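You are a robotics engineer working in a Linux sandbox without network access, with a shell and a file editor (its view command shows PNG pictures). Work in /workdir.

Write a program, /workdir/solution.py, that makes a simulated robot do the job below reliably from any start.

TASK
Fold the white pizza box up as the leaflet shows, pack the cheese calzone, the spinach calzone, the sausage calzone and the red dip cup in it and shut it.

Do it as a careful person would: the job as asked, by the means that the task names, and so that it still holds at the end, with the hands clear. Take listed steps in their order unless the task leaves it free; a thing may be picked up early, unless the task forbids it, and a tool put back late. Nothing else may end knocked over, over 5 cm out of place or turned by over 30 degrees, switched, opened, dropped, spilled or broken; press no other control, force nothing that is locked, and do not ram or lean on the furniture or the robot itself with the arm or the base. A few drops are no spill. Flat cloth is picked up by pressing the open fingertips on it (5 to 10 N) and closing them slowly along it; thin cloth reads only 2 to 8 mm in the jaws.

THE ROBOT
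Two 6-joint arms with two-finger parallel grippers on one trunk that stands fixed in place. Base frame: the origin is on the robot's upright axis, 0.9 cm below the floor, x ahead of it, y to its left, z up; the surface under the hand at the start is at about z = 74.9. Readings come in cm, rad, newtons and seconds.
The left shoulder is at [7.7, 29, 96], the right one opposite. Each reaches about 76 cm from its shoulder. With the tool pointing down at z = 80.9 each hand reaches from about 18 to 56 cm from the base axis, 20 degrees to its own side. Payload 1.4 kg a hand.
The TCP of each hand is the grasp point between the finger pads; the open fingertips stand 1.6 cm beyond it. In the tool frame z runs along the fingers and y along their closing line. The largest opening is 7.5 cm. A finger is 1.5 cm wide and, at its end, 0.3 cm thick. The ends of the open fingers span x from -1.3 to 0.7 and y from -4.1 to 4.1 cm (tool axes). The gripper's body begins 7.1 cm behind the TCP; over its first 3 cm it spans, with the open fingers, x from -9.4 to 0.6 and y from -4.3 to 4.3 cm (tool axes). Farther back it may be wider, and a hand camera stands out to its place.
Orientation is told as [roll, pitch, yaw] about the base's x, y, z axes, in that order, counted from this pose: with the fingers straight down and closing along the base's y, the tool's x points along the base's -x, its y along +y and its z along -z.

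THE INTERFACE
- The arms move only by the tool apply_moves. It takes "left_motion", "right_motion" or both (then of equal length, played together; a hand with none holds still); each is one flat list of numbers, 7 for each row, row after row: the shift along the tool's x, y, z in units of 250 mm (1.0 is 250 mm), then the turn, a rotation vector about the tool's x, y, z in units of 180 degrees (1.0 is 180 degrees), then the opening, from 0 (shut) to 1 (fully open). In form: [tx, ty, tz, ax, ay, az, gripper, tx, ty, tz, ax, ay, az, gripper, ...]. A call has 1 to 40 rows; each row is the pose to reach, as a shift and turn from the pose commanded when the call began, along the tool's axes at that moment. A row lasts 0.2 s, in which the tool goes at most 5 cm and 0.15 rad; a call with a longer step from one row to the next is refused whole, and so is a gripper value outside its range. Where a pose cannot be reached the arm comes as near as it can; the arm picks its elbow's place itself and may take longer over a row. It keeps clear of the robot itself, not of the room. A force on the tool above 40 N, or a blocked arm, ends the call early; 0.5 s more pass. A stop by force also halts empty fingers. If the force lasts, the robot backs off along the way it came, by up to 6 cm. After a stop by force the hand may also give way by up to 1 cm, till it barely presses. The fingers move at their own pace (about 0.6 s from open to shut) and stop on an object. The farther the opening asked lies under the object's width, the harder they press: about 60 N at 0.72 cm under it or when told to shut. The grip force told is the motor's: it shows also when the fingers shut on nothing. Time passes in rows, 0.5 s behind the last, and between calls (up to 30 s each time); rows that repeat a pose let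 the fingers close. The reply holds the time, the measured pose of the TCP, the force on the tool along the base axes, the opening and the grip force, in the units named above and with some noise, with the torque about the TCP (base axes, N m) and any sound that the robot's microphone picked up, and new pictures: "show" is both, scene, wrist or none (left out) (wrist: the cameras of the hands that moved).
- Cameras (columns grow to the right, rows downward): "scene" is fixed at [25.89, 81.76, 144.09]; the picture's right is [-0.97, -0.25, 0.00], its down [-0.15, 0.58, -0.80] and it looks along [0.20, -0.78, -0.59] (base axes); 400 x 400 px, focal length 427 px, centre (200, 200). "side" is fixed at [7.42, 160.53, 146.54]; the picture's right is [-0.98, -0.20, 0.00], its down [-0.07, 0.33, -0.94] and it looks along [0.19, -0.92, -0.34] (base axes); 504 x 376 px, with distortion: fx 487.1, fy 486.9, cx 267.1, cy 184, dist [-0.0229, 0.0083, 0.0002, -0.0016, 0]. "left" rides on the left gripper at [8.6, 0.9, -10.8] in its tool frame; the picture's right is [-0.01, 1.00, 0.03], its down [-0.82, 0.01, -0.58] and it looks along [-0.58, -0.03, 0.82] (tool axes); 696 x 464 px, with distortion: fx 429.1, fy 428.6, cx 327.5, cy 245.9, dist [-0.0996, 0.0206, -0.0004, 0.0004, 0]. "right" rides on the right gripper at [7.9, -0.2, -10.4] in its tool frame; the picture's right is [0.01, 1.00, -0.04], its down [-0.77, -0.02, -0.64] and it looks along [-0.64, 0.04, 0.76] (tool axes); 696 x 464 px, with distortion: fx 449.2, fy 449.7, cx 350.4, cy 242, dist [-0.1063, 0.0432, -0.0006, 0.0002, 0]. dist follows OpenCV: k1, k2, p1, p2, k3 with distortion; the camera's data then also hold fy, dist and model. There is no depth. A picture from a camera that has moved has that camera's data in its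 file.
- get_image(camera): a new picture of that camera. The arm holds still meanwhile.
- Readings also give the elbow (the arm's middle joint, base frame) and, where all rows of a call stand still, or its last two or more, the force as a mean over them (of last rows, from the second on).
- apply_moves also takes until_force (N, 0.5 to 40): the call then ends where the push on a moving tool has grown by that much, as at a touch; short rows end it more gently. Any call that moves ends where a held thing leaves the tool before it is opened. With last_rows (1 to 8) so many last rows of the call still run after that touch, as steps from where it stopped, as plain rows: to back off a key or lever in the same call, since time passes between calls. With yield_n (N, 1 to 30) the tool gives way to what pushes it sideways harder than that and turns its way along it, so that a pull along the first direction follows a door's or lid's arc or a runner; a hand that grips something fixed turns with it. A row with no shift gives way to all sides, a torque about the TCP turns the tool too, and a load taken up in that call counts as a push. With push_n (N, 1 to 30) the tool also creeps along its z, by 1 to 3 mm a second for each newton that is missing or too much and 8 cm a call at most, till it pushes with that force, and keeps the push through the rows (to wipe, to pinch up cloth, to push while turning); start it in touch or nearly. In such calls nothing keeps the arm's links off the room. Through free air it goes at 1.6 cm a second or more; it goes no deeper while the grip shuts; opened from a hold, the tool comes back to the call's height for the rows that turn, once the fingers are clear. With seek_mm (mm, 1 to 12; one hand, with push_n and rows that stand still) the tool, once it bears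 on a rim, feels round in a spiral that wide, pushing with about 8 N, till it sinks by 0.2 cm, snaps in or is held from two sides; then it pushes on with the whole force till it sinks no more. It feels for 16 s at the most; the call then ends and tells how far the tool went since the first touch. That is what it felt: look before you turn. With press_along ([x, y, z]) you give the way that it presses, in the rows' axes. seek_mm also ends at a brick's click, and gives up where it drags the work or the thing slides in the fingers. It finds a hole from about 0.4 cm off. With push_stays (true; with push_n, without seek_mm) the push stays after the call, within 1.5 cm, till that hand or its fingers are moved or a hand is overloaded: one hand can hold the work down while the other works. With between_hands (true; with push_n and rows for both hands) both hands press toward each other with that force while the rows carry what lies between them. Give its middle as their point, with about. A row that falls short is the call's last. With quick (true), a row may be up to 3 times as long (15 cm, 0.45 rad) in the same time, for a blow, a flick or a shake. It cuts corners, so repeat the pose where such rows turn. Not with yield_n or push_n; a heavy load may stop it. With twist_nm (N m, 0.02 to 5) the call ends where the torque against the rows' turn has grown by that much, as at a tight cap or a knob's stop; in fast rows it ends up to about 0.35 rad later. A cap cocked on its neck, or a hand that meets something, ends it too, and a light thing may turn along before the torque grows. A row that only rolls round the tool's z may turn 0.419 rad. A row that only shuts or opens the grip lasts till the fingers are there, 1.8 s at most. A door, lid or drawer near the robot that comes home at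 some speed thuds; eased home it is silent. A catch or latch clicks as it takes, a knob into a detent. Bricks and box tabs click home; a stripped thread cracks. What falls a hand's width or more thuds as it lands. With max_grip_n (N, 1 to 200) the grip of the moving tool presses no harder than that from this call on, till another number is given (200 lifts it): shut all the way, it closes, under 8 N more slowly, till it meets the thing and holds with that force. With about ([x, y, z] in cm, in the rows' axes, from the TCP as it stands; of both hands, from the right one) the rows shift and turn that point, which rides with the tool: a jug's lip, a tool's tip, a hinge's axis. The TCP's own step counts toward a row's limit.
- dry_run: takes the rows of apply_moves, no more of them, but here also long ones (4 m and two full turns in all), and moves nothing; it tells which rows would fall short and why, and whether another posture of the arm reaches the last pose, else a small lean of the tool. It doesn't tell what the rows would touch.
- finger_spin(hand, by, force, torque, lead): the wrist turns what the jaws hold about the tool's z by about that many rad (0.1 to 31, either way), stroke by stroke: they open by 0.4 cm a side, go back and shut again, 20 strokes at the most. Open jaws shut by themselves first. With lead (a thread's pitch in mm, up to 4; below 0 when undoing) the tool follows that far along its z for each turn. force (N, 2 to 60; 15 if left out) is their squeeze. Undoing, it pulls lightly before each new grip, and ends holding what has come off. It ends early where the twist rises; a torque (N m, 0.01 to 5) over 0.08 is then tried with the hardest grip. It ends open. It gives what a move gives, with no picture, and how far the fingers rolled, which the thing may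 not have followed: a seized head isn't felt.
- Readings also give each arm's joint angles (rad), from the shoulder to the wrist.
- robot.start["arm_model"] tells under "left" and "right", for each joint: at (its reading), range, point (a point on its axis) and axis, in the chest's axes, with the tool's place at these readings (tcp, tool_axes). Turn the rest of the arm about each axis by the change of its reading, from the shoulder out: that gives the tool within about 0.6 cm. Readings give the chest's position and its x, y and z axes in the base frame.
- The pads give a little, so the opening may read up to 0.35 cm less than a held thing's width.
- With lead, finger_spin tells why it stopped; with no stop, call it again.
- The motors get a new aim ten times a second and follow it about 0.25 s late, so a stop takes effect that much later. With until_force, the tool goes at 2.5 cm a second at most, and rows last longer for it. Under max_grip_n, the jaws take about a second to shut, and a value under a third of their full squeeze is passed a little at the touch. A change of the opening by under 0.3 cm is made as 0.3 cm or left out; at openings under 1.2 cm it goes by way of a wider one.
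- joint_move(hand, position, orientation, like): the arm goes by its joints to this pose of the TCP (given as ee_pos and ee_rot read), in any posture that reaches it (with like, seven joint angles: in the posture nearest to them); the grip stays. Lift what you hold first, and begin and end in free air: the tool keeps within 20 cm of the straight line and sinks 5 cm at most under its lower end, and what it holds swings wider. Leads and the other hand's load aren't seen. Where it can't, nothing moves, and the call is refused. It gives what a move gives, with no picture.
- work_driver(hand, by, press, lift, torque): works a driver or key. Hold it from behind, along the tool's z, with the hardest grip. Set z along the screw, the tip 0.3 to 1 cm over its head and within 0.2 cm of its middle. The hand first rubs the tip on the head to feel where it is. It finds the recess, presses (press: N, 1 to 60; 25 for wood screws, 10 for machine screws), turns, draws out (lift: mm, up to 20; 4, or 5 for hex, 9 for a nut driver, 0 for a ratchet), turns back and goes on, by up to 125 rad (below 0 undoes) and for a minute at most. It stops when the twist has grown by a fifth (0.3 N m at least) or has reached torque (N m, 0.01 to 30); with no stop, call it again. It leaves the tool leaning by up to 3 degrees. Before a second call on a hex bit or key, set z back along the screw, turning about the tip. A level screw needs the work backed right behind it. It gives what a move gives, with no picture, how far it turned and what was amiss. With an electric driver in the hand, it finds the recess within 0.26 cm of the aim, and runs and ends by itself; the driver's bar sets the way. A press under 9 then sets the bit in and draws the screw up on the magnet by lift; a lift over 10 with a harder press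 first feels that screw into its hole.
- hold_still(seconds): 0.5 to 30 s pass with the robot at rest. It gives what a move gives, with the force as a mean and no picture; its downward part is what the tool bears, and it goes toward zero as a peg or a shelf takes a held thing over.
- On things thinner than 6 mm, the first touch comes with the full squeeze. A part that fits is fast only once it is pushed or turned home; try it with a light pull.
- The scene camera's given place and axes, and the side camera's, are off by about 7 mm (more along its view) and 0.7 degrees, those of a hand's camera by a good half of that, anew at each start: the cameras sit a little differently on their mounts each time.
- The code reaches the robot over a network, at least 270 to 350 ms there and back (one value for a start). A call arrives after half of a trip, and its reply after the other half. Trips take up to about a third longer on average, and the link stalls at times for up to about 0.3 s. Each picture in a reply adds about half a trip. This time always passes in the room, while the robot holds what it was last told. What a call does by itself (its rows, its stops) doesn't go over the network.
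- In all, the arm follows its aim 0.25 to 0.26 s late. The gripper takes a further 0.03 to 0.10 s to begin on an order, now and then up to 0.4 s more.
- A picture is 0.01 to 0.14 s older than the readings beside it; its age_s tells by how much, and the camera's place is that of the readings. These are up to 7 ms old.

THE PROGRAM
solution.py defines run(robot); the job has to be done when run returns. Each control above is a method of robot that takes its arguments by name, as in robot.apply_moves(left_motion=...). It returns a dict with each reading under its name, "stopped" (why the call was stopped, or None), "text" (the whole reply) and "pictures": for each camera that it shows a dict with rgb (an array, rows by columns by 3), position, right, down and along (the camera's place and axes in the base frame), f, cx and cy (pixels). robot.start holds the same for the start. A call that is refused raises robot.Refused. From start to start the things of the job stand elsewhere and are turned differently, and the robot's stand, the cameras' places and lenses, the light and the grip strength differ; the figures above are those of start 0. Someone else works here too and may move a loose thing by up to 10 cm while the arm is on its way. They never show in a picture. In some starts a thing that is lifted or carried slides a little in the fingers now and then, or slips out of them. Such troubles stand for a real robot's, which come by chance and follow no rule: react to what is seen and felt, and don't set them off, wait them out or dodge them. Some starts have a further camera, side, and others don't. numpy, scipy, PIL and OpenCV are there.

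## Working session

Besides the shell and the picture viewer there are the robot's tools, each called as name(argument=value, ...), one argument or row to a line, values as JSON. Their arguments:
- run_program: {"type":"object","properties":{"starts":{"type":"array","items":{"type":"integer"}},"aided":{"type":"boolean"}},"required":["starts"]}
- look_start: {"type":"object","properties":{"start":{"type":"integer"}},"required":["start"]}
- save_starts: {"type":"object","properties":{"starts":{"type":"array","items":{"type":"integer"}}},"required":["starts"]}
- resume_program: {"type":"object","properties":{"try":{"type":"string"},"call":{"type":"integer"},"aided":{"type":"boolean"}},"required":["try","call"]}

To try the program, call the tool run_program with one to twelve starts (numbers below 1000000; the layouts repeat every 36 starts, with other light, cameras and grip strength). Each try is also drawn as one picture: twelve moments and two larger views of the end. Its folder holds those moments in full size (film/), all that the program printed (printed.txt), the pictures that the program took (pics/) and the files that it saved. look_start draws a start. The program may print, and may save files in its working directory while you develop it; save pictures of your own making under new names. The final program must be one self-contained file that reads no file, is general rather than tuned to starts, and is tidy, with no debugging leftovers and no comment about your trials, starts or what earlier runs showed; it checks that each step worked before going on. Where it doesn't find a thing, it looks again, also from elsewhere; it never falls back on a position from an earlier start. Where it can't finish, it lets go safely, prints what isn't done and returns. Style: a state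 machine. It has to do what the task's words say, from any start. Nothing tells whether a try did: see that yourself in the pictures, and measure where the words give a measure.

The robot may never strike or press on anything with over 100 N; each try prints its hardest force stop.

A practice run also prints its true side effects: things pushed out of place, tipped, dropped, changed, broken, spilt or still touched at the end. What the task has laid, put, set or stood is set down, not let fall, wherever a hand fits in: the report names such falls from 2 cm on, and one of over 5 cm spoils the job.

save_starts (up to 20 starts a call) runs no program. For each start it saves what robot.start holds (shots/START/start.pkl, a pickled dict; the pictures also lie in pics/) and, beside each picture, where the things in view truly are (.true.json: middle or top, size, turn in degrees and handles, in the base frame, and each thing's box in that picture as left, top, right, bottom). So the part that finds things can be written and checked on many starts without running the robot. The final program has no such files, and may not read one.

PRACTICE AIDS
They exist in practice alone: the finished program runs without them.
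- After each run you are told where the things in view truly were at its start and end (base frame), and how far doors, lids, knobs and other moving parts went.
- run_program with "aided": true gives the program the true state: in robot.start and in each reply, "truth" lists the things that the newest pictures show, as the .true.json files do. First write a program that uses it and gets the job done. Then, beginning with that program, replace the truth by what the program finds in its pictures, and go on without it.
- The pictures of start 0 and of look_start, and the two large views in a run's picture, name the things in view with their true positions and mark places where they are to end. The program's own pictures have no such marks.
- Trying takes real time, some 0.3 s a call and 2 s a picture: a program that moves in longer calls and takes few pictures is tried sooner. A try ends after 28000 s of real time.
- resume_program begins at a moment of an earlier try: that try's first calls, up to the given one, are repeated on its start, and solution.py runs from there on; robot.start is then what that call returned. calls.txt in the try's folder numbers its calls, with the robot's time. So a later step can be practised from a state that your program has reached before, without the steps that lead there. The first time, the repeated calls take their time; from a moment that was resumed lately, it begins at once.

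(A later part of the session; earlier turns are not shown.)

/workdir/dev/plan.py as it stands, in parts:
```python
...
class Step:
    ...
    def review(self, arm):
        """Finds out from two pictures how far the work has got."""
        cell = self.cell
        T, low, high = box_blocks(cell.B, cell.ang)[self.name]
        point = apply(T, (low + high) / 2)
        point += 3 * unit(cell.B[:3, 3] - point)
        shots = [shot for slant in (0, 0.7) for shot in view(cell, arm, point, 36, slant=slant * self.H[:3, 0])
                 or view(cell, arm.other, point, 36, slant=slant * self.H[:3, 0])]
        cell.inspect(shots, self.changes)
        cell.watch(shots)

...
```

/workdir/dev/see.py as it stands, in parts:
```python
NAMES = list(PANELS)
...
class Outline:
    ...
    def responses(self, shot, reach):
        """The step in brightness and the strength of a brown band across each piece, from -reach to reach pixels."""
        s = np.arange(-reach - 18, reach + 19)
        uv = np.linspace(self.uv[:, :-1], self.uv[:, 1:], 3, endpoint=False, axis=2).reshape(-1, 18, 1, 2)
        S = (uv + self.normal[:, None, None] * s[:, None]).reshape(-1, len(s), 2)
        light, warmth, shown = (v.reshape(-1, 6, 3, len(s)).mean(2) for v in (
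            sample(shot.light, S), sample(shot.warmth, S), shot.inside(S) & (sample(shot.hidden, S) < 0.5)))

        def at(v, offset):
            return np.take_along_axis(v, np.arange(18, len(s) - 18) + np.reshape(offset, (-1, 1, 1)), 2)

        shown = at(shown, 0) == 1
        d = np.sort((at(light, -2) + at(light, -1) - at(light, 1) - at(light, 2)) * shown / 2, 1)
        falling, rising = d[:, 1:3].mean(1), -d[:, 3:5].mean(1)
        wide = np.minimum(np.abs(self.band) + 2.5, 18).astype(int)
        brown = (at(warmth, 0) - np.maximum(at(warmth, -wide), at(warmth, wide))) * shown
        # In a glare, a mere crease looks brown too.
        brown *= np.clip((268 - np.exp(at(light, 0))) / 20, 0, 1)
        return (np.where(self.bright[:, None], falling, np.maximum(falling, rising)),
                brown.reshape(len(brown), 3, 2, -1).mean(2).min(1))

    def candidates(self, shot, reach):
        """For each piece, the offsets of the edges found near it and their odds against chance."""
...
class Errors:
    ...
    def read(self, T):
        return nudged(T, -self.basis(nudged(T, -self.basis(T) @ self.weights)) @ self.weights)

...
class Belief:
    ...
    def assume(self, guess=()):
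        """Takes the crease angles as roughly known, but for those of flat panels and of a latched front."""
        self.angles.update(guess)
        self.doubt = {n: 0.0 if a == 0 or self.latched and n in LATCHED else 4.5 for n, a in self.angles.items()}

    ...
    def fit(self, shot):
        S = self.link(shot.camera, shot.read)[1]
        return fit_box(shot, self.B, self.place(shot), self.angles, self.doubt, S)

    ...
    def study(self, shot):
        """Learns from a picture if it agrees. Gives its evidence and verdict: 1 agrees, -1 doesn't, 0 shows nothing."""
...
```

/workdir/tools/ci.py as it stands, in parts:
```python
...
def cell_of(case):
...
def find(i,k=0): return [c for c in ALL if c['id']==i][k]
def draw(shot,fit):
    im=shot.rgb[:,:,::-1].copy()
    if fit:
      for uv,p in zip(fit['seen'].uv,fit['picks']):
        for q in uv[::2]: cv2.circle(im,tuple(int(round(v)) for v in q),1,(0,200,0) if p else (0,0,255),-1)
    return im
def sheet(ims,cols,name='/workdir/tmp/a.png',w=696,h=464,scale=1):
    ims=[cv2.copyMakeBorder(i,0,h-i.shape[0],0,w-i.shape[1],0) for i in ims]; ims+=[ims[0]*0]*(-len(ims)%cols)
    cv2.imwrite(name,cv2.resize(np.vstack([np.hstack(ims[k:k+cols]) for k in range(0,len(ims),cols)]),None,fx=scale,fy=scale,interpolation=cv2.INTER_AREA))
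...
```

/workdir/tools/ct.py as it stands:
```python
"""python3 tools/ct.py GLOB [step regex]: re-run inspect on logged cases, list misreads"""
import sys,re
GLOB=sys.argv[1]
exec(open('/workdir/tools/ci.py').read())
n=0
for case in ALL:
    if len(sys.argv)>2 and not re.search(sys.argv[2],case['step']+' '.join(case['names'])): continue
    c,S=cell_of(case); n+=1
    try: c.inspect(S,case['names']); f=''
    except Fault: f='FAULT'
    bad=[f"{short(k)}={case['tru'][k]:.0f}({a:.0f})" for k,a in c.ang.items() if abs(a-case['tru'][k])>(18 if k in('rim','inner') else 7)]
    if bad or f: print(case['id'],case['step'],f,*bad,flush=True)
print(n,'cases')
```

```bash
cd /workdir && export OMP_NUM_THREADS=1; pkill -f tools/mock.py; grep -n "ShutLid\|Sweep\|Move" tools/mock.py | cut -c1-260; cat > tmp/a.py <<'E'
GLOB='088_start2'
exec(open('/workdir/tools/ci.py').read())
case=find('88.2:448'); c,S=cell_of(case); c.box.assume({'wing-':105}); c.box.study(S[0]); s=S[1]; f=c.box.fit(s)
o=f['seen']; k=o.owner==NAMES.index('wing-'); cand=o.candidates(s,8)
for i in np.nonzero(k)[0]: print(o.uv[i,3].round(),o.cut[i],o.band[i].round(1),o.faced[i],f['picks'][i],[v.round(1) for v in cand[i]])
sheet([cv2.resize(im[:232,150:498],None,fx=2,fy=2) for im in (draw(s,f),draw(s,None))],2)
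E
python3 tmp/a.py
```

```text
19:    if names: W.ang.update(G['LATCHED'] if n in('Roll','Latch') else {'back':6} if n=='LiftLid' else G['SHUT'] if names[0]=='lid' else {names[0]:19 if n=='Pinch' else 87 if n=='Move' else .5*s.top+4})
65:            L=G['R'].lines; print(i,L[-1],'moves',sum(' Move ' in l or ' Drag ' in l for l in L),'carries',sum(' Carry ' in l for l in L),*dict.fromkeys(l.split('] ',1)[1][:400] for l in L if 'FAULT' in l or 'ERROR' in l),flush=True)
[263. 173.] True 1.8 True True [array([-2.9]), array([748.7])]
[292. 147.] True 1.9 True True [array([-2.4]), array([1114.])]
[323. 121.] True 1.9 True True [array([-2.2]), array([1112.8])]
[355.  94.] True 1.9 True True [array([-1.9]), array([1004.8])]
[381.  71.] True 1.9 True True [array([-1.7]), array([1116.])]
[396.  58.] True 1.9 True True [array([-0.6]), array([1484.5])]
[406.  48.] True 1.8 False True [array([0.2]), array([1059.9])]
[359.  85.] False -0.0 True True [array([-5.8, -1.6]), array([80., 80.], dtype=float32)]
[324. 114.] False -0.0 True True [array([-5.5, -1.4]), array([80., 80.], dtype=float32)]
[291. 143.] False -0.0 True True [array([-5.5, -1.3]), array([74.8, 80. ], dtype=float32)]
[259. 171.] False -0.0 True True [array([-5.2, -0.9]), array([55.2, 80. ], dtype=float32)]
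```

View /workdir/tmp/a.png

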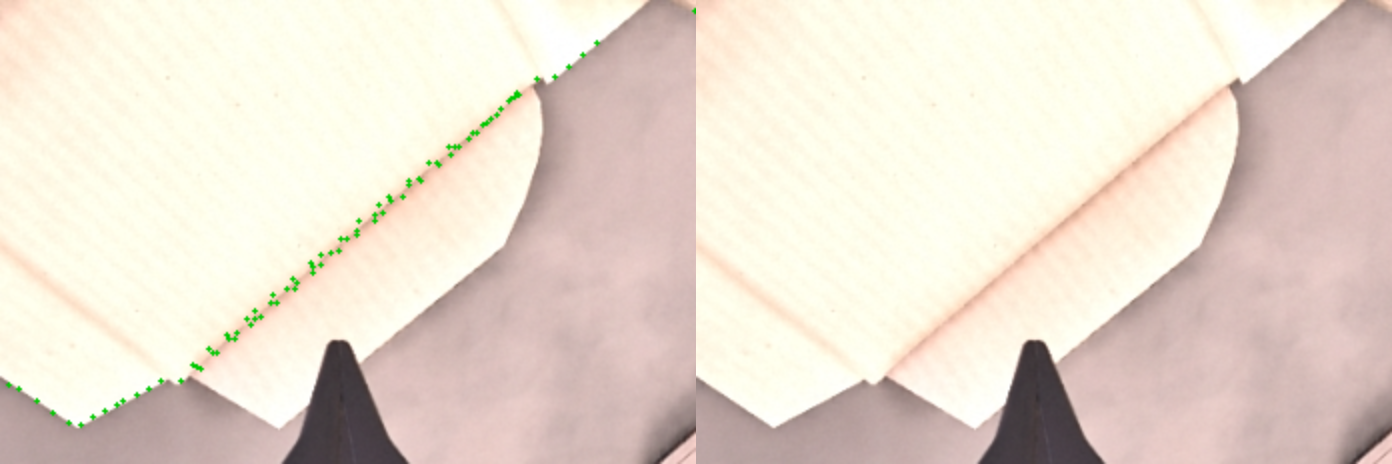

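```bash
cd /workdir && export OMP_NUM_THREADS=1; sed -i 's/(268 - np.exp/(228 - np.exp/' dev/see.py; sed -i "s/G\['SHUT'\] if names\[0\]=='lid'/{'back':88,'lid':93} if names[0]=='lid'/; s/87 if n=='Move' else .5\*s.top+4/s.ANGLES[names[0].rstrip('+-')][0] if n=='Move' else .6*s.top+(6 if LAY%3==0 else 0) if n=='Sweep' else .5*s.top+4/" tools/mock.py; ./mk x3; python3 tools/ct.py '088_start2' 'Sweep|Ear' > tmp/ct.txt & python3 tools/mock.py 0 3 6 9 12 14 16 27 33 | cut -c1-200; wait; cat tmp/ct.txt
```

```text
0 [586] END CHECK faults 0 cpu 23 moves 7 carries 6
3 [621] END CHECK faults 0 cpu 28 moves 10 carries 6
6 [579] END CHECK faults 0 cpu 28 moves 7 carries 6
9 [597] END CHECK faults 0 cpu 25 moves 9 carries 6
12 [577] END CHECK faults 0 cpu 29 moves 9 carries 4
14 [573] END CHECK faults 0 cpu 40 moves 9 carries 4
16 [593] END CHECK faults 0 cpu 24 moves 8 carries 6
27 [597] END CHECK faults 0 cpu 17 moves 8 carries 6
33 [620] END CHECK faults 0 cpu 28 moves 10 carries 6
88.2:448 Sweep  w-=44(22)
88.2:478 Sweep  w-=62(115)
88.27:70 Sweep  fe-=-37(0)
36 cases
```

```bash
cd /workdir && export OMP_NUM_THREADS=1; sed -i 's/for slant in (0, 0.7) for shot/for slant in (0, 1) for shot/' dev/plan.py; ./mk x3; python3 tools/mock.py 18 | cut -c1-200
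```

```text
[19] SURVEY [39.9 17.2 74.6] 179 ([39.9, 17.2, 74.6], 179.0) inland 18.7 ca[41. 53.] ca[53. 49.] ca[ 35. -43.] cu[ 29. -30.] [0. 0. 0.] [0. 0. 0.]
[33] 19 Pinch s- l(-10,-1,0,46)  v0.90 ^0 s-=0(19) be-=0(0) | 39.9 17.2 179
[58] 33 Sweep s- l(-20,-1,0,-4) r(6,4,42,90,315) v0.61 m0.2 sw79/3 sw150/6 ^0 s-=0(95) be-=0(0) | 39.9 17.2 179
[66] 58 Move s- l(20,-1,0,1)  v0.86 ^0 s-=0(87) be-=0(0) | 43.0 15.0 177
[79] 66 Pinch s+ l(10,1,-3,36)  v0.70 ^0 s+=0(19) be+=0(0) | 43.0 15.0 177
[104] 79 Sweep s+ l(20,1,0,-10) r(0,8,30,90,225) v0.53 m0.3 sw79/3 sw152/6 ^0 s+=0(95) be+=0(0) | 43.0 15.0 177
[117] 104 Pinch inner l(0,1,2.5,46)  v0.96 ^0 inner=0(19) rim=-0(0) | 43.0 15.0 177
[124] 117 Move s+ l(0,-1,0,1)  v1.00 ^0 s+=0(87) be+=0(0) | 43.0 15.0 177
[142] 124 Ear fe+ l(0,0,270) r(-6,26,0,0,180) v0.91 sw152/6 ^0 fe+=-0(78) s+=0(87) | 43.0 15.0 177
[160] 142 Ear fe- l(15,315,270) r(0,26,15,0,135) v0.87 sw152/6 ^0 fe-=-0(78) s-=0(87) | 43.0 15.0 177
[179] 160 Ear be+ l(0,0,90) r(-6,26,30,90,180) v0.87 sw168/7 ^0 be+=0(86) s+=0(87) | 43.0 15.0 177
[187] 179 Move s+ l(0,-1,0,1)  v1.00 ^0 s+=0(87) be+=0(86) | 40.5 15.0 177
[205] 187 Ear be- r(42,90,270) l(0,-8,15,270,135) v0.74 sw168/7 ^0 be-=0(86) s-=0(87) | 40.5 15.0 177
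[260] 205 Roll front l(0,1,5) r(0,4,30,90,270) v0.40 sw176/8 sw262/5 ^0 front=-0(90) rim=-0(86) inner=0(94) s+=0(89) s-=0(89) fe+=-0(90) fe-=-0(90) | 40.5 15.0 177
[268] 260 Move s- l(-20,1,0,1)  v0.90 ^0 s-=0(87) be-=0(86) | 35.5 15.0 193
[306] 268 Latch front l(0,1,2) r(0,4,15,45,180) v0.63 ^0 front=-0(90) rim=-0(86) inner=0(94) s+=0(89) s-=0(89) fe+=-0(90) fe-=-0(90) | 35.5 15.0 193
[320] 306 Pinch w+ r(-10,-1,0,36)  v0.59 ^0 w+=0(19) | 35.5 15.0 193
[346] 320 Sweep w+ r(-10,-1,3,-20) l(-6,30,42,270,135) v0.74 m0.3 sw79/3 sw164/7 ^0 w+=0(102) | 35.5 15.0 193
[355] 346 Move s- l(-20,1,0,1)  v0.90 ^0 s-=0(87) be-=0(86) | 40.5 15.0 177
[369] 355 Pinch w- r(10,-1,0,46)  v0.90 ^0 w-=0(19) | 40.5 15.0 177
[395] 369 Sweep w- r(40,-1,0,-10) l(0,22,30,270,180) v0.41 m0.2 sw79/3 sw165/7 ^0 w-=0(102) | 40.5 15.0 177
[408] 395 Pinch flap r(0,-1,-4,46)  v0.94 ^0 flap=0(19) | 40.5 15.0 177
[431] 408 Sweep flap r(0,-1,0,-20) l(0,18,15,315,180) v0.93 m0.2 sw79/3 sw126/4 ^0 flap=0(79) | 40.5 15.0 177
[438] 431 Move w+ r(0,1,0,1)  v1.00 ^0 w+=0(93) | 40.5 15.0 177
[445] 438 Move w- r(0,-1,0,1)  v1.00 ^0 w-=0(93) | 40.5 15.0 177
[452] 445 Move flap r(0,-1,0,1)  v1.00 ^0 flap=0(72) | 40.5 15.0 177
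[466] 452 Carry cup [ 29. -30.] r(280,0,-15,0,0,28) v0.94 to [5.1 5.5]-60 w4.7 d[-0.  0. -0.] seen [5.1 5.5] 1.0
[481] 466 Carry calzone [41. 53.] l(0,0,0,0,0,2) v0.85 to [ 5.1 -3.1]90 w4.7 d[-0.  0. -0.] seen [ 5.1 -3.1] 1.0
[495] 481 Carry calzone [53. 49.] l(0,0,-20,0,0,1) v0.71 to [-3.1 -5. ]180 w4.7 d[-0.  0. -0.] seen [-3.1 -5. ] 1.0
[510] 495 Carry calzone [ 35. -43.] r(180,-14,-30,0,0,1) v0.63 to [-5.1  3.3]90 w4.7 d[ 0. -0. -0.] seen [-5.1  3.3] 1.0
[526] 510 LiftLid lid r(1,29,1,-20,0) l(-30,1) v0.65 ^0 back=-0(6) lid=0(0) flap=0(72) w+=0(93) w-=0(93) be+=0(86) be-=0(86) | 40.5 15.0 177
[557] 526 ShutLid lid r(20,-1,0,11.5) l(0,1) v0.88 ^0 back=-0(88) lid=0(93) flap=0(72) w+=0(93) w-=0(93) be+=0(86) be-=0(86) | 40.5 15.0 177
[562] CHECK [40.5 15.  74.6] 177 ([39.9, 17.2, 74.6], 179.0) inland 19.3 cu[35. 10.] ca[36. 18.] ca[44. 20.] ca[45. 11.]
[562] END CHECK faults 0 cpu 15
```

run_program(
  starts=[370,365,369,362,364,367,371,372,374,379,388,393],
  aided=true,
)

```text
start 370: the program ran to its end; ended at 1840 s after 590 calls; force stops 0; side effects: none; picture: runs/089_start370/film.png
truly, at the start (base frame, cm): white pizza box middle [42.3, 16.0, 74.4], turned 144.0 degrees; cheese calzone middle [41.8, 49.5, 75.3], turned 107.0 degrees; white pizza box inside top [42.2, 15.8, 74.6], turned 144.0 degrees; spinach calzone middle [42.8, -36.3, 75.3], turned -169.0 degrees; sausage calzone middle [74.8, 34.9, 75.3], turned -80.0 degrees; red dip cup middle [58.1, -22.7, 75.6], turned -137.0 degrees; white pizza box right side middle [32.0, 23.5, 74.4], turned to 0.0 degrees (shut 90.0, open 0.0); white pizza box right back ear middle [24.2, 12.8, 74.4], turned to 0.0 degrees (shut 90.0, open 0.0); white pizza box right front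 ear middle [39.8, 34.2, 74.4], turned to -0.0 degrees (shut 90.0, open 0.0); white pizza box back wall middle [34.5, 5.2, 74.4], turned to -0.0 degrees (shut 90.0, open 0.0); filling hopper middle [34.2, -64.0, 77.5], turned 76.0 degrees; white pizza box front wall middle [50.2, 26.7, 74.4], turned to -0.0 degrees (shut 90.0, open 0.0); white pizza box wall top middle [51.9, 29.2, 74.4], turned to -0.0 degrees (shut 90.0, open 0.0); yellow finger guard middle [41.0, -65.6, 77.4], turned 76.0 degrees; white pizza box inner wall middle [53.7, 31.5, 74.4], turned to 0.0 degrees (shut 90.0, open 0.0); white pizza box left side middle [52.7, 8.4, 74.4], turned to 0.0 degrees (shut 90.0, open 0.0)
truly, at the end (base frame, cm): white pizza box middle [44.1, 16.2, 74.4], turned 179.0 degrees; cheese calzone middle [41.2, 10.6, 75.6], turned -1.0 degrees; white pizza box inside top [44.1, 16.0, 74.6], turned 179.0 degrees; spinach calzone middle [49.3, 13.1, 75.6], turned -89.0 degrees; sausage calzone middle [39.4, 19.4, 75.6], turned 90.0 degrees; red dip cup middle [49.0, 21.0, 75.9], turned -167.0 degrees; white pizza box right front ear middle [37.0, 26.6, 77.1], turned to 89.6 degrees (shut 90.0, open 0.0); filling hopper middle [34.2, -64.0, 77.5], turned 76.0 degrees; white pizza box wall top middle [44.3, 26.5, 79.8], turned to 81.4 degrees (shut 90.0, open 0.0); white pizza box front wall middle [44.3, 26.8, 77.1], turned to 89.5 degrees (shut 90.0, open 0.0); white pizza box inner wall middle [44.2, 26.1, 77.2], turned to 97.7 degrees (shut 90.0, open 0.0); white pizza box lid flap middle [44.2, 25.7, 76.9], turned to 87.2 degrees (shut 90.0, open 0.0); yellow finger guard middle [41.0, -65.6, 77.4], turned 76.0 degrees; white pizza box right side middle [33.9,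 16.3, 77.1], turned to 89.5 degrees (shut 90.0, open 0.0); yellow finger guard middle [44.9, -66.6, 77.4], turned 76.0 degrees; slotted block middle [43.0, -66.1, 75.2], turned 76.0 degrees
truly, parts that move: white pizza box right side turns from 90 (shut) to 0 (open) degrees: 0 at the start, 0 to 143.4 on the way, 89.5 at the end; white pizza box right back ear turns from 90 (shut) to 0 (open) degrees: 0 at the start, -19.6 to 166.8 on the way, 89.5 at the end; white pizza box right front ear turns from 90 (shut) to 0 (open) degrees: -0 at the start, -19.6 to 169.9 on the way, 89.6 at the end; white pizza box back wall turns from 90 (shut) to 0 (open) degrees: -0 at the start, -1.1 to 90.5 on the way, 89 at the end; white pizza box front wall turns from 90 (shut) to 0 (open) degrees: -0 at the start, -11.8 to 93.1 on the way, 89.5 at the end; white pizza box wall top turns from 90 (shut) to 0 (open) degrees: -0 at the start, -0 to 81.7 on the way, 81.4 at the end; white pizza box inner wall turns from 90 (shut) to 0 (open) degrees: 0 at the start, 0 to 122.7 on the way, 97.7 at the end; white pizza box left side turns from 90 (shut) to 0 (open) degrees: 0 at the start, 0 to 139.8 on the way, 89.5 at the end
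[590] END CHECK faults 1 cpu 138

start 365: the program ran to its end; ended at 1845 s after 572 calls; force stops 0; side effects: none; picture: runs/089_start365/film.png
truly, at the start (base frame, cm): white pizza box middle [33.0, 17.0, 75.0], turned -177.0 degrees; cheese calzone middle [51.8, 42.2, 75.9], turned -169.0 degrees; white pizza box inside top [33.0, 16.8, 75.2], turned -177.0 degrees; spinach calzone middle [38.9, -45.2, 75.9], turned 125.0 degrees; sausage calzone middle [24.7, 43.5, 75.9], turned 169.0 degrees; red dip cup middle [41.9, -27.5, 76.2], turned -160.0 degrees; white pizza box lid middle [34.3, -9.1, 75.0], turned to 0.0 degrees (shut 90.0, open 0.0); white pizza box right lid wing middle [22.6, -10.1, 75.0], turned to 0.0 degrees (shut 90.0, open 0.0); white pizza box lid flap middle [35.0, -21.5, 75.0], turned to 0.0 degrees (shut 90.0, open 0.0); white pizza box back wall middle [33.7, 3.6, 75.0], turned to -0.0 degrees (shut 90.0, open 0.0); white pizza box left lid wing middle [46.2, -8.9, 75.0], turned to 0.0 degrees (shut 90.0, open 0.0); white pizza box right back ear middle [20.9, 3.1, 75.0], turned to 0.0 degrees (shut 90.0, open 0.0); white pizza box front wall middle [32.3, 30.3, 75.0], turned to -0.0 degrees (shut 90.0, open 0.0); white pizza box wall top middle [32.1, 33.3, 75.0], turned to -0.0 degrees (shut 90.0, open 0.0); white pizza box left back ear middle [46.5, 4.4, 75.0], turned to 0.0 degrees (shut 90.0, open 0.0); white pizza box inner wall middle [32.0, 36.2, 75.0], turned to 0.0 degrees (shut 90.0, open 0.0)
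truly, at the end (base frame, cm): white pizza box middle [43.8, 16.1, 75.0], turned 178.0 degrees; cheese calzone middle [48.9, 14.1, 76.2], turned 88.0 degrees; white pizza box inside top [43.8, 15.9, 75.2], turned 178.0 degrees; spinach calzone middle [40.2, 11.1, 76.2], turned 178.0 degrees; sausage calzone middle [38.6, 19.1, 76.2], turned 92.0 degrees; red dip cup middle [46.7, -43.5, 77.3], turned -98.0 degrees; white pizza box right front ear middle [36.9, 26.7, 77.8], turned to 89.6 degrees (shut 90.0, open 0.0); white pizza box wall top middle [44.1, 26.4, 80.4], turned to 81.2 degrees (shut 90.0, open 0.0); white pizza box front wall middle [44.2, 26.8, 77.7], turned to 89.5 degrees (shut 90.0, open 0.0); white pizza box inner wall middle [44.1, 26.1, 77.8], turned to 97.9 degrees (shut 90.0, open 0.0); white pizza box right side middle [33.6, 16.4, 77.7], turned to 88.8 degrees (shut 90.0, open 0.0); white pizza box left front ear middle [51.4, 26.2, 77.8], turned to 89.6 degrees (shut 90.0, open 0.0); white pizza box lid flap middle [42.6, -20.6, 77.2], turned to 78.0 degrees (shut 90.0, open 0.0); white pizza box right lid wing middle [33.3, -10.1, 77.2], turned to 90.9 degrees (shut 90.0, open 0.0); filling hopper middle [59.4, -62.2, 78.1], turned 94.0 degrees; white pizza box left side middle [54.0, 15.8, 77.7], turned to 88.8 degrees (shut 90.0, open 0.0)
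truly, parts that move: white pizza box lid turns from 90 (shut) to 0 (open) degrees: 0 at the start, 0 to 0.5 on the way, -0 at the end; white pizza box right lid wing turns from 90 (shut) to 0 (open) degrees: 0 at the start, 0 to 158.5 on the way, 90.9 at the end; white pizza box lid flap turns from 90 (shut) to 0 (open) degrees: 0 at the start, 0 to 137.8 on the way, 78 at the end; white pizza box back wall turns from 90 (shut) to 0 (open) degrees: -0 at the start, -0.5 to 0.8 on the way, 0 at the end; white pizza box left lid wing turns from 90 (shut) to 0 (open) degrees: 0 at the start, 0 to 156.2 on the way, 88.8 at the end; white pizza box right back ear turns from 90 (shut) to 0 (open) degrees: 0 at the start, -12.5 to 169.9 on the way, 89.1 at the end; white pizza box front wall turns from 90 (shut) to 0 (open) degrees: -0 at the start, -2.3 to 91.4 on the way, 89.5 at the end; white pizza box wall top turns from 90 (shut) to 0 (open) degrees: -0 at the start, -0 to 81.5 on the way, 81.2 at the end
Not done: pack the food, shut the lid, check the shut box. Last trouble: the cup is not between the fingers.
[572] END PACK faults 2 cpu 136

start 369: the program ran to its end; ended at 1977 s after 649 calls; force stops 0; side effects: none; picture: runs/089_start369/film.png
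truly, at the start (base frame, cm): white pizza box middle [47.8, 8.8, 75.0], turned 174.0 degrees; cheese calzone middle [28.6, 37.2, 75.9], turned 103.0 degrees; white pizza box inside top [47.8, 8.7, 75.2], turned 174.0 degrees; spinach calzone middle [31.0, 51.5, 75.9], turned -177.0 degrees; sausage calzone middle [48.7, -47.2, 75.9], turned -160.0 degrees; red dip cup middle [33.2, -33.5, 76.2], turned 53.0 degrees; white pizza box right back ear middle [33.8, -3.1, 75.0], turned to 0.0 degrees (shut 90.0, open 0.0); white pizza box right lid wing middle [33.5, -16.4, 75.0], turned to 0.0 degrees (shut 90.0, open 0.0); white pizza box right front ear middle [36.3, 23.3, 75.0], turned to -0.0 degrees (shut 90.0, open 0.0); white pizza box right side middle [35.0, 10.1, 75.0], turned to 0.0 degrees (shut 90.0, open 0.0); white pizza box lid middle [45.3, -17.2, 75.0], turned to 0.0 degrees (shut 90.0, open 0.0); white pizza box back wall middle [46.5, -4.4, 75.0], turned to -0.0 degrees (shut 90.0, open 0.0); white pizza box front wall middle [49.1, 22.1, 75.0], turned to -0.0 degrees (shut 90.0, open 0.0); white pizza box wall top middle [49.4, 25.1, 75.0], turned to -0.0 degrees (shut 90.0, open 0.0); white pizza box inner wall middle [49.6, 28.0, 75.0], turned to 0.0 degrees (shut 90.0, open 0.0); white pizza box lid flap middle [44.1, -29.5, 75.0], turned to 0.0 degrees (shut 90.0, open 0.0)
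truly, at the end (base frame, cm): white pizza box middle [43.5, 14.4, 75.0], turned 180.0 degrees; cheese calzone middle [48.5, 11.3, 76.2], turned 87.0 degrees; white pizza box inside top [43.5, 14.2, 75.2], turned 180.0 degrees; spinach calzone middle [40.2, 8.4, 76.2], turned -180.0 degrees; sausage calzone middle [38.2, 17.7, 76.2], turned -89.0 degrees; red dip cup middle [48.3, 18.7, 76.5], turned -66.0 degrees; white pizza box right front ear middle [36.4, 24.8, 77.7], turned to 89.6 degrees (shut 90.0, open 0.0); white pizza box wall top middle [43.6, 24.7, 80.4], turned to 80.7 degrees (shut 90.0, open 0.0); white pizza box front wall middle [43.6, 25.1, 77.7], turned to 89.5 degrees (shut 90.0, open 0.0); white pizza box inner wall middle [43.6, 24.4, 77.8], turned to 98.4 degrees (shut 90.0, open 0.0); white pizza box lid flap middle [43.6, 23.9, 77.5], turned to 86.1 degrees (shut 90.0, open 0.0); filling hopper middle [51.4, -59.4, 78.1], turned 64.0 degrees; white pizza box right side middle [33.4, 14.5, 77.7], turned to 89.6 degrees (shut 90.0, open 0.0); white pizza box right lid wing middle [33.8, 14.1, 77.9], turned to 89.9 degrees (shut 90.0, open 0.0); white pizza box left front ear middle [50.8, 24.7, 77.7], turned to 89.6 degrees (shut 90.0, open 0.0); white pizza box lid middle [43.5, 13.7, 80.0], turned to 93.8 degrees (shut 90.0, open 0.0)
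truly, parts that move: white pizza box right back ear turns from 90 (shut) to 0 (open) degrees: 0 at the start, -23.1 to 167.9 on the way, 89.5 at the end; white pizza box right lid wing turns from 90 (shut) to 0 (open) degrees: 0 at the start, 0 to 172 on the way, 89.9 at the end; white pizza box right front ear turns from 90 (shut) to 0 (open) degrees: -0 at the start, -23.1 to 145.7 on the way, 89.6 at the end; white pizza box right side turns from 90 (shut) to 0 (open) degrees: 0 at the start, 0 to 144.7 on the way, 89.6 at the end; white pizza box lid turns from 90 (shut) to 0 (open) degrees: 0 at the start, -3.6 to 93.8 on the way, 93.8 at the end; white pizza box back wall turns from 90 (shut) to 0 (open) degrees: -0 at the start, -0.2 to 90 on the way, 88 at the end; white pizza box front wall turns from 90 (shut) to 0 (open) degrees: -0 at the start, -0.1 to 91 on the way, 89.5 at the end; white pizza box wall top turns from 90 (shut) to 0 (open) degrees: -0 at the start, -0.4 to 81 on the way, 80.7 at the end
[649] END CHECK faults 1 cpu 155

start 362: the program ran to its end; ended at 1978 s after 624 calls; force stops 1, the hardest at 40 N; side effects: none; picture: runs/089_start362/film.png
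truly, at the start (base frame, cm): white pizza box middle [49.5, 4.4, 74.9], turned 162.0 degrees; cheese calzone middle [40.6, 34.6, 75.8], turned -76.0 degrees; white pizza box inside top [49.4, 4.3, 75.0], turned 162.0 degrees; spinach calzone middle [61.3, 38.4, 75.8], turned -29.0 degrees; sausage calzone middle [67.7, -34.8, 75.8], turned 156.0 degrees; red dip cup middle [70.8, -42.8, 76.0], turned -67.0 degrees; white pizza box right side middle [37.3, 8.3, 74.9], turned to 0.0 degrees (shut 90.0, open 0.0); white pizza box right front ear middle [41.4, 21.0, 74.9], turned to 0.0 degrees (shut 90.0, open 0.0); white pizza box right back ear middle [33.2, -4.3, 74.9], turned to 0.0 degrees (shut 90.0, open 0.0); white pizza box front wall middle [53.6, 17.1, 74.9], turned to -0.0 degrees (shut 90.0, open 0.0); white pizza box lid flap middle [37.7, -32.2, 74.9], turned to 0.0 degrees (shut 90.0, open 0.0); white pizza box wall top middle [54.5, 20.0, 74.9], turned to -0.0 degrees (shut 90.0, open 0.0); white pizza box back wall middle [45.4, -8.3, 74.9], turned to -0.0 degrees (shut 90.0, open 0.0); white pizza box inner wall middle [55.4, 22.7, 74.9], turned to -0.0 degrees (shut 90.0, open 0.0); white pizza box right lid wing middle [30.1, -17.2, 74.9], turned to 0.0 degrees (shut 90.0, open 0.0); white pizza box left side middle [61.7, 0.5, 74.9], turned to 0.0 degrees (shut 90.0, open 0.0)
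truly, at the end (base frame, cm): white pizza box middle [35.6, 15.0, 74.9], turned -162.0 degrees; cheese calzone middle [41.8, 13.9, 76.1], turned 106.0 degrees; white pizza box inside top [35.6, 14.9, 75.0], turned -162.0 degrees; spinach calzone middle [35.4, 9.2, 76.1], turned 10.0 degrees; sausage calzone middle [44.2, 30.0, 75.8], turned -58.0 degrees; red dip cup middle [70.8, -42.8, 76.0], turned -67.0 degrees; white pizza box wall top middle [32.4, 24.9, 80.2], turned to 81.7 degrees (shut 90.0, open 0.0); white pizza box front wall middle [32.3, 25.2, 77.5], turned to 89.5 degrees (shut 90.0, open 0.0); white pizza box inner wall middle [32.5, 24.5, 77.7], turned to 97.4 degrees (shut 90.0, open 0.0); white pizza box left front ear middle [39.3, 27.1, 77.6], turned to 89.6 degrees (shut 90.0, open 0.0); white pizza box right front ear middle [25.5, 22.6, 77.6], turned to 89.6 degrees (shut 90.0, open 0.0); white pizza box left side middle [45.3, 18.2, 77.5], turned to 88.9 degrees (shut 90.0, open 0.0); white pizza box lid flap middle [47.0, -20.1, 77.0], turned to 72.5 degrees (shut 90.0, open 0.0); white pizza box right side middle [25.9, 11.8, 77.5], turned to 88.8 degrees (shut 90.0, open 0.0); white pizza box right lid wing middle [34.7, -13.1, 77.0], turned to 93.8 degrees (shut 90.0, open 0.0); white pizza box lid middle [43.7, -9.8, 74.9], turned to -0.0 degrees (shut 90.0, open 0.0)
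truly, parts that move: white pizza box right side turns from 90 (shut) to 0 (open) degrees: 0 at the start, 0 to 153.4 on the way, 88.8 at the end; white pizza box right front ear turns from 90 (shut) to 0 (open) degrees: 0 at the start, -52.3 to 151.3 on the way, 89.6 at the end; white pizza box right back ear turns from 90 (shut) to 0 (open) degrees: 0 at the start, -53.5 to 164.5 on the way, 85.9 at the end; white pizza box front wall turns from 90 (shut) to 0 (open) degrees: -0 at the start, -0.1 to 93.5 on the way, 89.5 at the end; white pizza box lid flap turns from 90 (shut) to 0 (open) degrees: 0 at the start, 0 to 128.5 on the way, 72.5 at the end; white pizza box wall top turns from 90 (shut) to 0 (open) degrees: -0 at the start, -0.6 to 82.3 on the way, 81.7 at the end; white pizza box back wall turns from 90 (shut) to 0 (open) degrees: -0 at the start, -2.4 to 0.7 on the way, 0 at the end; white pizza box inner wall turns from 90 (shut) to 0 (open) degrees: -0 at the start, -0 to 133.6 on the way, 97.4 at the end
Not done: pack the food, shut the lid, check the shut box. Last trouble: right arm: stopped in row 17 (right hand): the held thing left the tool; the commanded pose is now the measured one.
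[624] END PACK faults 2 cpu 147

start 364: the program ran to its end; ended at 1885 s after 605 calls; force stops 0; side effects: none; picture: runs/089_start364/film.png
truly, at the start (base frame, cm): white pizza box middle [47.8, 12.9, 74.3], turned -167.0 degrees; cheese calzone middle [53.7, 49.6, 75.2], turned -90.0 degrees; white pizza box inside top [47.8, 12.7, 74.5], turned -167.0 degrees; spinach calzone middle [75.0, -23.3, 75.2], turned -135.0 degrees; sausage calzone middle [39.8, 50.2, 75.2], turned 90.0 degrees; red dip cup middle [49.9, -36.9, 75.5], turned 29.0 degrees; white pizza box right back ear middle [38.4, -2.9, 74.3], turned to 0.0 degrees (shut 90.0, open 0.0); white pizza box right front ear middle [32.3, 22.9, 74.3], turned to -0.0 degrees (shut 90.0, open 0.0); white pizza box right side middle [35.3, 10.0, 74.3], turned to 0.0 degrees (shut 90.0, open 0.0); white pizza box front wall middle [44.7, 25.9, 74.3], turned to -0.0 degrees (shut 90.0, open 0.0); white pizza box right lid wing middle [42.4, -15.6, 74.3], turned to 0.0 degrees (shut 90.0, open 0.0); white pizza box wall top middle [44.0, 28.8, 74.3], turned to -0.0 degrees (shut 90.0, open 0.0); white pizza box inner wall middle [43.3, 31.6, 74.3], turned to 0.0 degrees (shut 90.0, open 0.0); white pizza box back wall middle [50.9, -0.1, 74.3], turned to -0.0 degrees (shut 90.0, open 0.0); white pizza box lid middle [53.8, -12.5, 74.3], turned to 0.0 degrees (shut 90.0, open 0.0); white pizza box left front ear middle [57.2, 28.8, 74.3], turned to -0.0 degrees (shut 90.0, open 0.0)
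truly, at the end (base frame, cm): white pizza box middle [45.5, 16.8, 74.3], turned 177.0 degrees; cheese calzone middle [40.6, 20.7, 75.5], turned 87.0 degrees; white pizza box inside top [45.5, 16.7, 74.5], turned 177.0 degrees; spinach calzone middle [48.6, 21.3, 75.5], turned 1.0 degrees; sausage calzone middle [41.7, 11.5, 75.5], turned -2.0 degrees; red dip cup middle [50.1, 11.2, 75.8], turned 86.0 degrees; white pizza box right front ear middle [38.7, 27.5, 77.0], turned to 89.6 degrees (shut 90.0, open 0.0); white pizza box wall top middle [45.9, 27.2, 79.7], turned to 81.3 degrees (shut 90.0, open 0.0); white pizza box front wall middle [45.9, 27.5, 77.0], turned to 89.5 degrees (shut 90.0, open 0.0); white pizza box inner wall middle [45.9, 26.8, 77.1], turned to 97.9 degrees (shut 90.0, open 0.0); white pizza box lid flap middle [45.9, 26.4, 76.8], turned to 88.3 degrees (shut 90.0, open 0.0); white pizza box right side middle [35.3, 17.3, 77.0], turned to 89.4 degrees (shut 90.0, open 0.0); white pizza box right lid wing middle [35.7, 17.0, 77.2], turned to 89.0 degrees (shut 90.0, open 0.0); white pizza box left front ear middle [53.2, 26.8, 77.0], turned to 89.6 degrees (shut 90.0, open 0.0); white pizza box lid middle [45.5, 16.3, 79.3], turned to 91.9 degrees (shut 90.0, open 0.0); white pizza box right back ear middle [37.8, 6.8, 77.0], turned to 89.6 degrees (shut 90.0, open 0.0)
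truly, parts that move: white pizza box right back ear turns from 90 (shut) to 0 (open) degrees: 0 at the start, -18.4 to 170.6 on the way, 89.6 at the end; white pizza box right front ear turns from 90 (shut) to 0 (open) degrees: -0 at the start, -18.5 to 152.7 on the way, 89.6 at the end; white pizza box right side turns from 90 (shut) to 0 (open) degrees: 0 at the start, -0.2 to 143 on the way, 89.4 at the end; white pizza box front wall turns from 90 (shut) to 0 (open) degrees: -0 at the start, -7.2 to 94.1 on the way, 89.5 at the end; white pizza box right lid wing turns from 90 (shut) to 0 (open) degrees: 0 at the start, 0 to 164.9 on the way, 89 at the end; white pizza box wall top turns from 90 (shut) to 0 (open) degrees: -0 at the start, -0 to 81.9 on the way, 81.3 at the end; white pizza box inner wall turns from 90 (shut) to 0 (open) degrees: 0 at the start, 0 to 122.8 on the way, 97.9 at the end; white pizza box back wall turns from 90 (shut) to 0 (open) degrees: -0 at the start, -0.4 to 89.9 on the way, 89.9 at the end
[605] END CHECK faults 1 cpu 151

start 367: the program ran to its end; ended at 1979 s after 628 calls; force stops 0; side effects: none; picture: runs/089_start367/film.png
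truly, at the start (base frame, cm): white pizza box middle [44.5, 5.7, 73.8], turned 165.0 degrees; cheese calzone middle [34.0, 35.0, 74.7], turned 25.0 degrees; white pizza box inside top [44.4, 5.5, 74.0], turned 165.0 degrees; spinach calzone middle [49.7, 50.0, 74.7], turned -79.0 degrees; sausage calzone middle [58.2, -32.2, 74.7], turned 52.0 degrees; red dip cup middle [56.1, -42.5, 75.0], turned 37.0 degrees; white pizza box right lid wing middle [26.0, -16.7, 73.8], turned to 0.0 degrees (shut 90.0, open 0.0); white pizza box right back ear middle [28.6, -3.7, 73.8], turned to 0.0 degrees (shut 90.0, open 0.0); white pizza box right side middle [32.1, 9.1, 73.8], turned to 0.0 degrees (shut 90.0, open 0.0); white pizza box right front ear middle [35.6, 21.9, 73.8], turned to -0.0 degrees (shut 90.0, open 0.0); white pizza box lid middle [37.5, -19.5, 73.8], turned to 0.0 degrees (shut 90.0, open 0.0); white pizza box back wall middle [40.9, -7.1, 73.8], turned to -0.0 degrees (shut 90.0, open 0.0); white pizza box front wall middle [48.0, 18.6, 73.8], turned to -0.0 degrees (shut 90.0, open 0.0); white pizza box lid flap middle [34.2, -31.4, 73.8], turned to 0.0 degrees (shut 90.0, open 0.0); white pizza box wall top middle [48.8, 21.4, 73.8], turned to -0.0 degrees (shut 90.0, open 0.0); white pizza box left lid wing middle [48.8, -23.0, 73.8], turned to 0.0 degrees (shut 90.0, open 0.0)
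truly, at the end (base frame, cm): white pizza box middle [40.4, 16.2, 73.8], turned -172.0 degrees; cheese calzone middle [37.8, 10.3, 75.0], turned 11.0 degrees; white pizza box inside top [40.5, 16.1, 74.0], turned -172.0 degrees; spinach calzone middle [35.1, 18.7, 75.0], turned 97.0 degrees; sausage calzone middle [46.0, 13.7, 75.0], turned 97.0 degrees; red dip cup middle [44.9, 22.0, 75.3], turned 106.0 degrees; white pizza box wall top middle [39.0, 26.5, 79.2], turned to 81.4 degrees (shut 90.0, open 0.0); white pizza box right front ear middle [31.8, 25.4, 76.5], turned to 89.6 degrees (shut 90.0, open 0.0); white pizza box front wall middle [38.9, 26.8, 76.5], turned to 89.5 degrees (shut 90.0, open 0.0); white pizza box inner wall middle [39.0, 26.1, 76.6], turned to 97.8 degrees (shut 90.0, open 0.0); white pizza box lid flap middle [39.1, 25.7, 76.9], turned to 87.3 degrees (shut 90.0, open 0.0); white pizza box left front ear middle [46.1, 27.5, 76.5], turned to 89.6 degrees (shut 90.0, open 0.0); white pizza box right side middle [30.4, 14.8, 76.5], turned to 89.5 degrees (shut 90.0, open 0.0); white pizza box right lid wing middle [30.9, 14.5, 77.0], turned to 89.5 degrees (shut 90.0, open 0.0); white pizza box lid middle [40.5, 15.5, 79.1], turned to 92.4 degrees (shut 90.0, open 0.0); white pizza box left lid wing middle [50.0, 17.3, 77.0], turned to 93.2 degrees (shut 90.0, open 0.0)
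truly, parts that move: white pizza box right lid wing turns from 90 (shut) to 0 (open) degrees: 0 at the start, 0 to 172 on the way, 89.5 at the end; white pizza box right back ear turns from 90 (shut) to 0 (open) degrees: 0 at the start, -69.6 to 166 on the way, 89.5 at the end; white pizza box right side turns from 90 (shut) to 0 (open) degrees: 0 at the start, 0 to 158.3 on the way, 89.5 at the end; white pizza box right front ear turns from 90 (shut) to 0 (open) degrees: -0 at the start, -69.6 to 154.3 on the way, 89.6 at the end; white pizza box lid turns from 90 (shut) to 0 (open) degrees: 0 at the start, -3.7 to 92.4 on the way, 92.4 at the end; white pizza box back wall turns from 90 (shut) to 0 (open) degrees: -0 at the start, -0.3 to 90.6 on the way, 87.7 at the end; white pizza box front wall turns from 90 (shut) to 0 (open) degrees: -0 at the start, -0.1 to 93.6 on the way, 89.5 at the end; white pizza box lid flap turns from 90 (shut) to 0 (open) degrees: 0 at the start, 0 to 142.4 on the way, 87.3 at the end
[628] END CHECK faults 0 cpu 156

start 371: the program ran to its end; ended at 486 s after 148 calls; force stops 0; side effects: none; picture: runs/089_start371/film.png
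truly, at the start (base frame, cm): white pizza box middle [35.1, 24.9, 74.3], turned -179.0 degrees; cheese calzone middle [57.2, -20.4, 75.1], turned 58.0 degrees; white pizza box inside top [35.1, 24.8, 74.4], turned -179.0 degrees; spinach calzone middle [48.1, 52.5, 75.1], turned 96.0 degrees; sausage calzone middle [30.3, 55.9, 75.1], turned -27.0 degrees; red dip cup middle [35.6, -21.8, 75.4], turned -22.0 degrees; white pizza box right lid wing middle [23.8, -1.8, 74.3], turned to 0.0 degrees (shut 90.0, open 0.0); white pizza box lid middle [35.6, -1.2, 74.3], turned to 0.0 degrees (shut 90.0, open 0.0); white pizza box front wall middle [34.9, 38.3, 74.3], turned to -0.0 degrees (shut 90.0, open 0.0); white pizza box right side middle [22.3, 24.7, 74.3], turned to 0.0 degrees (shut 90.0, open 0.0); white pizza box right front ear middle [22.1, 38.0, 74.3], turned to -0.0 degrees (shut 90.0, open 0.0); white pizza box right back ear middle [22.6, 11.5, 74.3], turned to 0.0 degrees (shut 90.0, open 0.0); white pizza box wall top middle [34.8, 41.3, 74.3], turned to -0.0 degrees (shut 90.0, open 0.0); white pizza box back wall middle [35.4, 11.6, 74.3], turned to -0.0 degrees (shut 90.0, open 0.0); white pizza box lid flap middle [35.8, -13.5, 74.3], turned to 0.0 degrees (shut 90.0, open 0.0); white pizza box inner wall middle [34.8, 44.2, 74.3], turned to 0.0 degrees (shut 90.0, open 0.0)
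truly, at the end (base frame, cm): white pizza box middle [43.8, 24.8, 74.3], turned 178.0 degrees; cheese calzone middle [57.2, -20.4, 75.1], turned 58.0 degrees; white pizza box inside top [43.8, 24.6, 74.4], turned 178.0 degrees; spinach calzone middle [48.1, 52.5, 75.1], turned 96.0 degrees; sausage calzone middle [30.3, 55.9, 75.1], turned -27.0 degrees; red dip cup middle [35.6, -21.8, 75.4], turned -22.0 degrees; white pizza box right front ear middle [33.6, 38.5, 76.9], turned to -7.1 degrees (shut 90.0, open 0.0); white pizza box right side middle [33.4, 25.2, 76.9], turned to 84.0 degrees (shut 90.0, open 0.0); white pizza box inner wall middle [44.6, 44.0, 74.3], turned to -0.0 degrees (shut 90.0, open 0.0); white pizza box wall top middle [44.5, 41.1, 74.3], turned to -0.0 degrees (shut 90.0, open 0.0); white pizza box front wall middle [44.4, 38.1, 74.3], turned to 0.0 degrees (shut 90.0, open 0.0); white pizza box left front ear middle [55.1, 37.6, 76.8], turned to -0.9 degrees (shut 90.0, open 0.0); white pizza box right back ear middle [32.4, 12.0, 76.9], turned to -7.1 degrees (shut 90.0, open 0.0); white pizza box left side middle [54.5, 24.3, 76.9], turned to 77.9 degrees (shut 90.0, open 0.0); white pizza box lid flap middle [42.1, -13.7, 74.3], turned to 0.0 degrees (shut 90.0, open 0.0); white pizza box back wall middle [43.2, 11.5, 74.3], turned to 0.0 degrees (shut 90.0, open 0.0)
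truly, parts that move: white pizza box right lid wing turns from 90 (shut) to 0 (open) degrees: 0 at the start, 0 to 0.1 on the way, 0.1 at the end; white pizza box lid turns from 90 (shut) to 0 (open) degrees: 0 at the start, 0 to 0 on the way, -0 at the end; white pizza box front wall turns from 90 (shut) to 0 (open) degrees: -0 at the start, -0 to 0.1 on the way, 0 at the end; white pizza box right side turns from 90 (shut) to 0 (open) degrees: 0 at the start, 0 to 143.4 on the way, 84 at the end; white pizza box right front ear turns from 90 (shut) to 0 (open) degrees: -0 at the start, -19.8 to 0.2 on the way, -7.1 at the end; white pizza box right back ear turns from 90 (shut) to 0 (open) degrees: 0 at the start, -19.8 to 0.1 on the way, -7.1 at the end; white pizza box wall top turns from 90 (shut) to 0 (open) degrees: -0 at the start, -0 to -0 on the way, -0 at the end; white pizza box back wall turns from 90 (shut) to 0 (open) degrees: -0 at the start, -0 to -0 on the way, 0 at the end
[148] END SIDES faults 3 cpu 28

start 372: the program ran to its end; ended at 1951 s after 626 calls; force stops 0; side effects: none; picture: runs/089_start372/film.png
truly, at the start (base frame, cm): white pizza box middle [38.2, 0.2, 74.5], turned 161.0 degrees; cheese calzone middle [32.9, -48.0, 75.4], turned 39.0 degrees; white pizza box inside top [38.2, 0.1, 74.7], turned 161.0 degrees; spinach calzone middle [47.1, 36.2, 75.4], turned -89.0 degrees; sausage calzone middle [70.1, 27.4, 75.4], turned -158.0 degrees; red dip cup middle [45.0, -43.1, 75.7], turned -61.0 degrees; white pizza box right side middle [26.1, 4.5, 74.5], turned to 0.0 degrees (shut 90.0, open 0.0); white pizza box right front ear middle [30.6, 17.0, 74.5], turned to -0.0 degrees (shut 90.0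, open 0.0); white pizza box front wall middle [42.7, 12.8, 74.5], turned to -0.0 degrees (shut 90.0, open 0.0); white pizza box wall top middle [43.7, 15.6, 74.5], turned to -0.0 degrees (shut 90.0, open 0.0); white pizza box back wall middle [33.8, -12.3, 74.5], turned to -0.0 degrees (shut 90.0, open 0.0); white pizza box inner wall middle [44.7, 18.4, 74.5], turned to 0.0 degrees (shut 90.0, open 0.0); white pizza box lid middle [29.5, -24.4, 74.5], turned to 0.0 degrees (shut 90.0, open 0.0); white pizza box right back ear middle [21.7, -8.0, 74.5], turned to 0.0 degrees (shut 90.0, open 0.0); white pizza box right lid wing middle [18.3, -20.8, 74.5], turned to 0.0 degrees (shut 90.0, open 0.0); white pizza box left back ear middle [45.9, -16.5, 74.5], turned to 0.0 degrees (shut 90.0, open 0.0)
truly, at the end (base frame, cm): white pizza box middle [43.0, 15.3, 74.5], turned 179.0 degrees; cheese calzone middle [48.0, 12.3, 75.7], turned 85.0 degrees; white pizza box inside top [43.0, 15.2, 74.7], turned 179.0 degrees; spinach calzone middle [38.0, 18.7, 75.7], turned 91.0 degrees; sausage calzone middle [46.0, 20.2, 75.7], turned 180.0 degrees; red dip cup middle [37.7, 10.1, 76.0], turned 88.0 degrees; white pizza box right front ear middle [35.9, 25.8, 77.2], turned to 89.6 degrees (shut 90.0, open 0.0); white pizza box wall top middle [43.2, 25.7, 79.9], turned to 81.5 degrees (shut 90.0, open 0.0); white pizza box front wall middle [43.2, 26.0, 77.2], turned to 89.5 degrees (shut 90.0, open 0.0); white pizza box inner wall middle [43.2, 25.3, 77.3], turned to 97.6 degrees (shut 90.0, open 0.0); white pizza box lid flap middle [43.2, 24.9, 77.0], turned to 85.9 degrees (shut 90.0, open 0.0); white pizza box right side middle [32.9, 15.5, 77.2], turned to 89.6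 degrees (shut 90.0, open 0.0); white pizza box right lid wing middle [33.3, 15.1, 77.4], turned to 88.8 degrees (shut 90.0, open 0.0); white pizza box left front ear middle [50.4, 25.6, 77.2], turned to 89.6 degrees (shut 90.0, open 0.0); filling hopper middle [40.9, -70.9, 77.6], turned 83.0 degrees; white pizza box lid middle [43.0, 14.6, 79.5], turned to 93.9 degrees (shut 90.0, open 0.0)
truly, parts that move: white pizza box right side turns from 90 (shut) to 0 (open) degrees: 0 at the start, 0 to 146.1 on the way, 89.6 at the end; white pizza box right front ear turns from 90 (shut) to 0 (open) degrees: -0 at the start, -27.2 to 155.3 on the way, 89.6 at the end; white pizza box front wall turns from 90 (shut) to 0 (open) degrees: -0 at the start, -0.1 to 94.2 on the way, 89.5 at the end; white pizza box wall top turns from 90 (shut) to 0 (open) degrees: -0 at the start, -0 to 82.1 on the way, 81.5 at the end; white pizza box back wall turns from 90 (shut) to 0 (open) degrees: -0 at the start, -0.5 to 90.5 on the way, 87.9 at the end; white pizza box inner wall turns from 90 (shut) to 0 (open) degrees: 0 at the start, 0 to 128.4 on the way, 97.6 at the end; white pizza box lid turns from 90 (shut) to 0 (open) degrees: 0 at the start, -3.6 to 94.1 on the way, 93.9 at the end; white pizza box right back ear turns from 90 (shut) to 0 (open) degrees: 0 at the start, -27.2 to 167.2 on the way, 89.6 at the end
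[626] END CHECK faults 2 cpu 151

start 374: the program ran to its end; ended at 2047 s after 666 calls; force stops 0; side effects: none; picture: runs/089_start374/film.png
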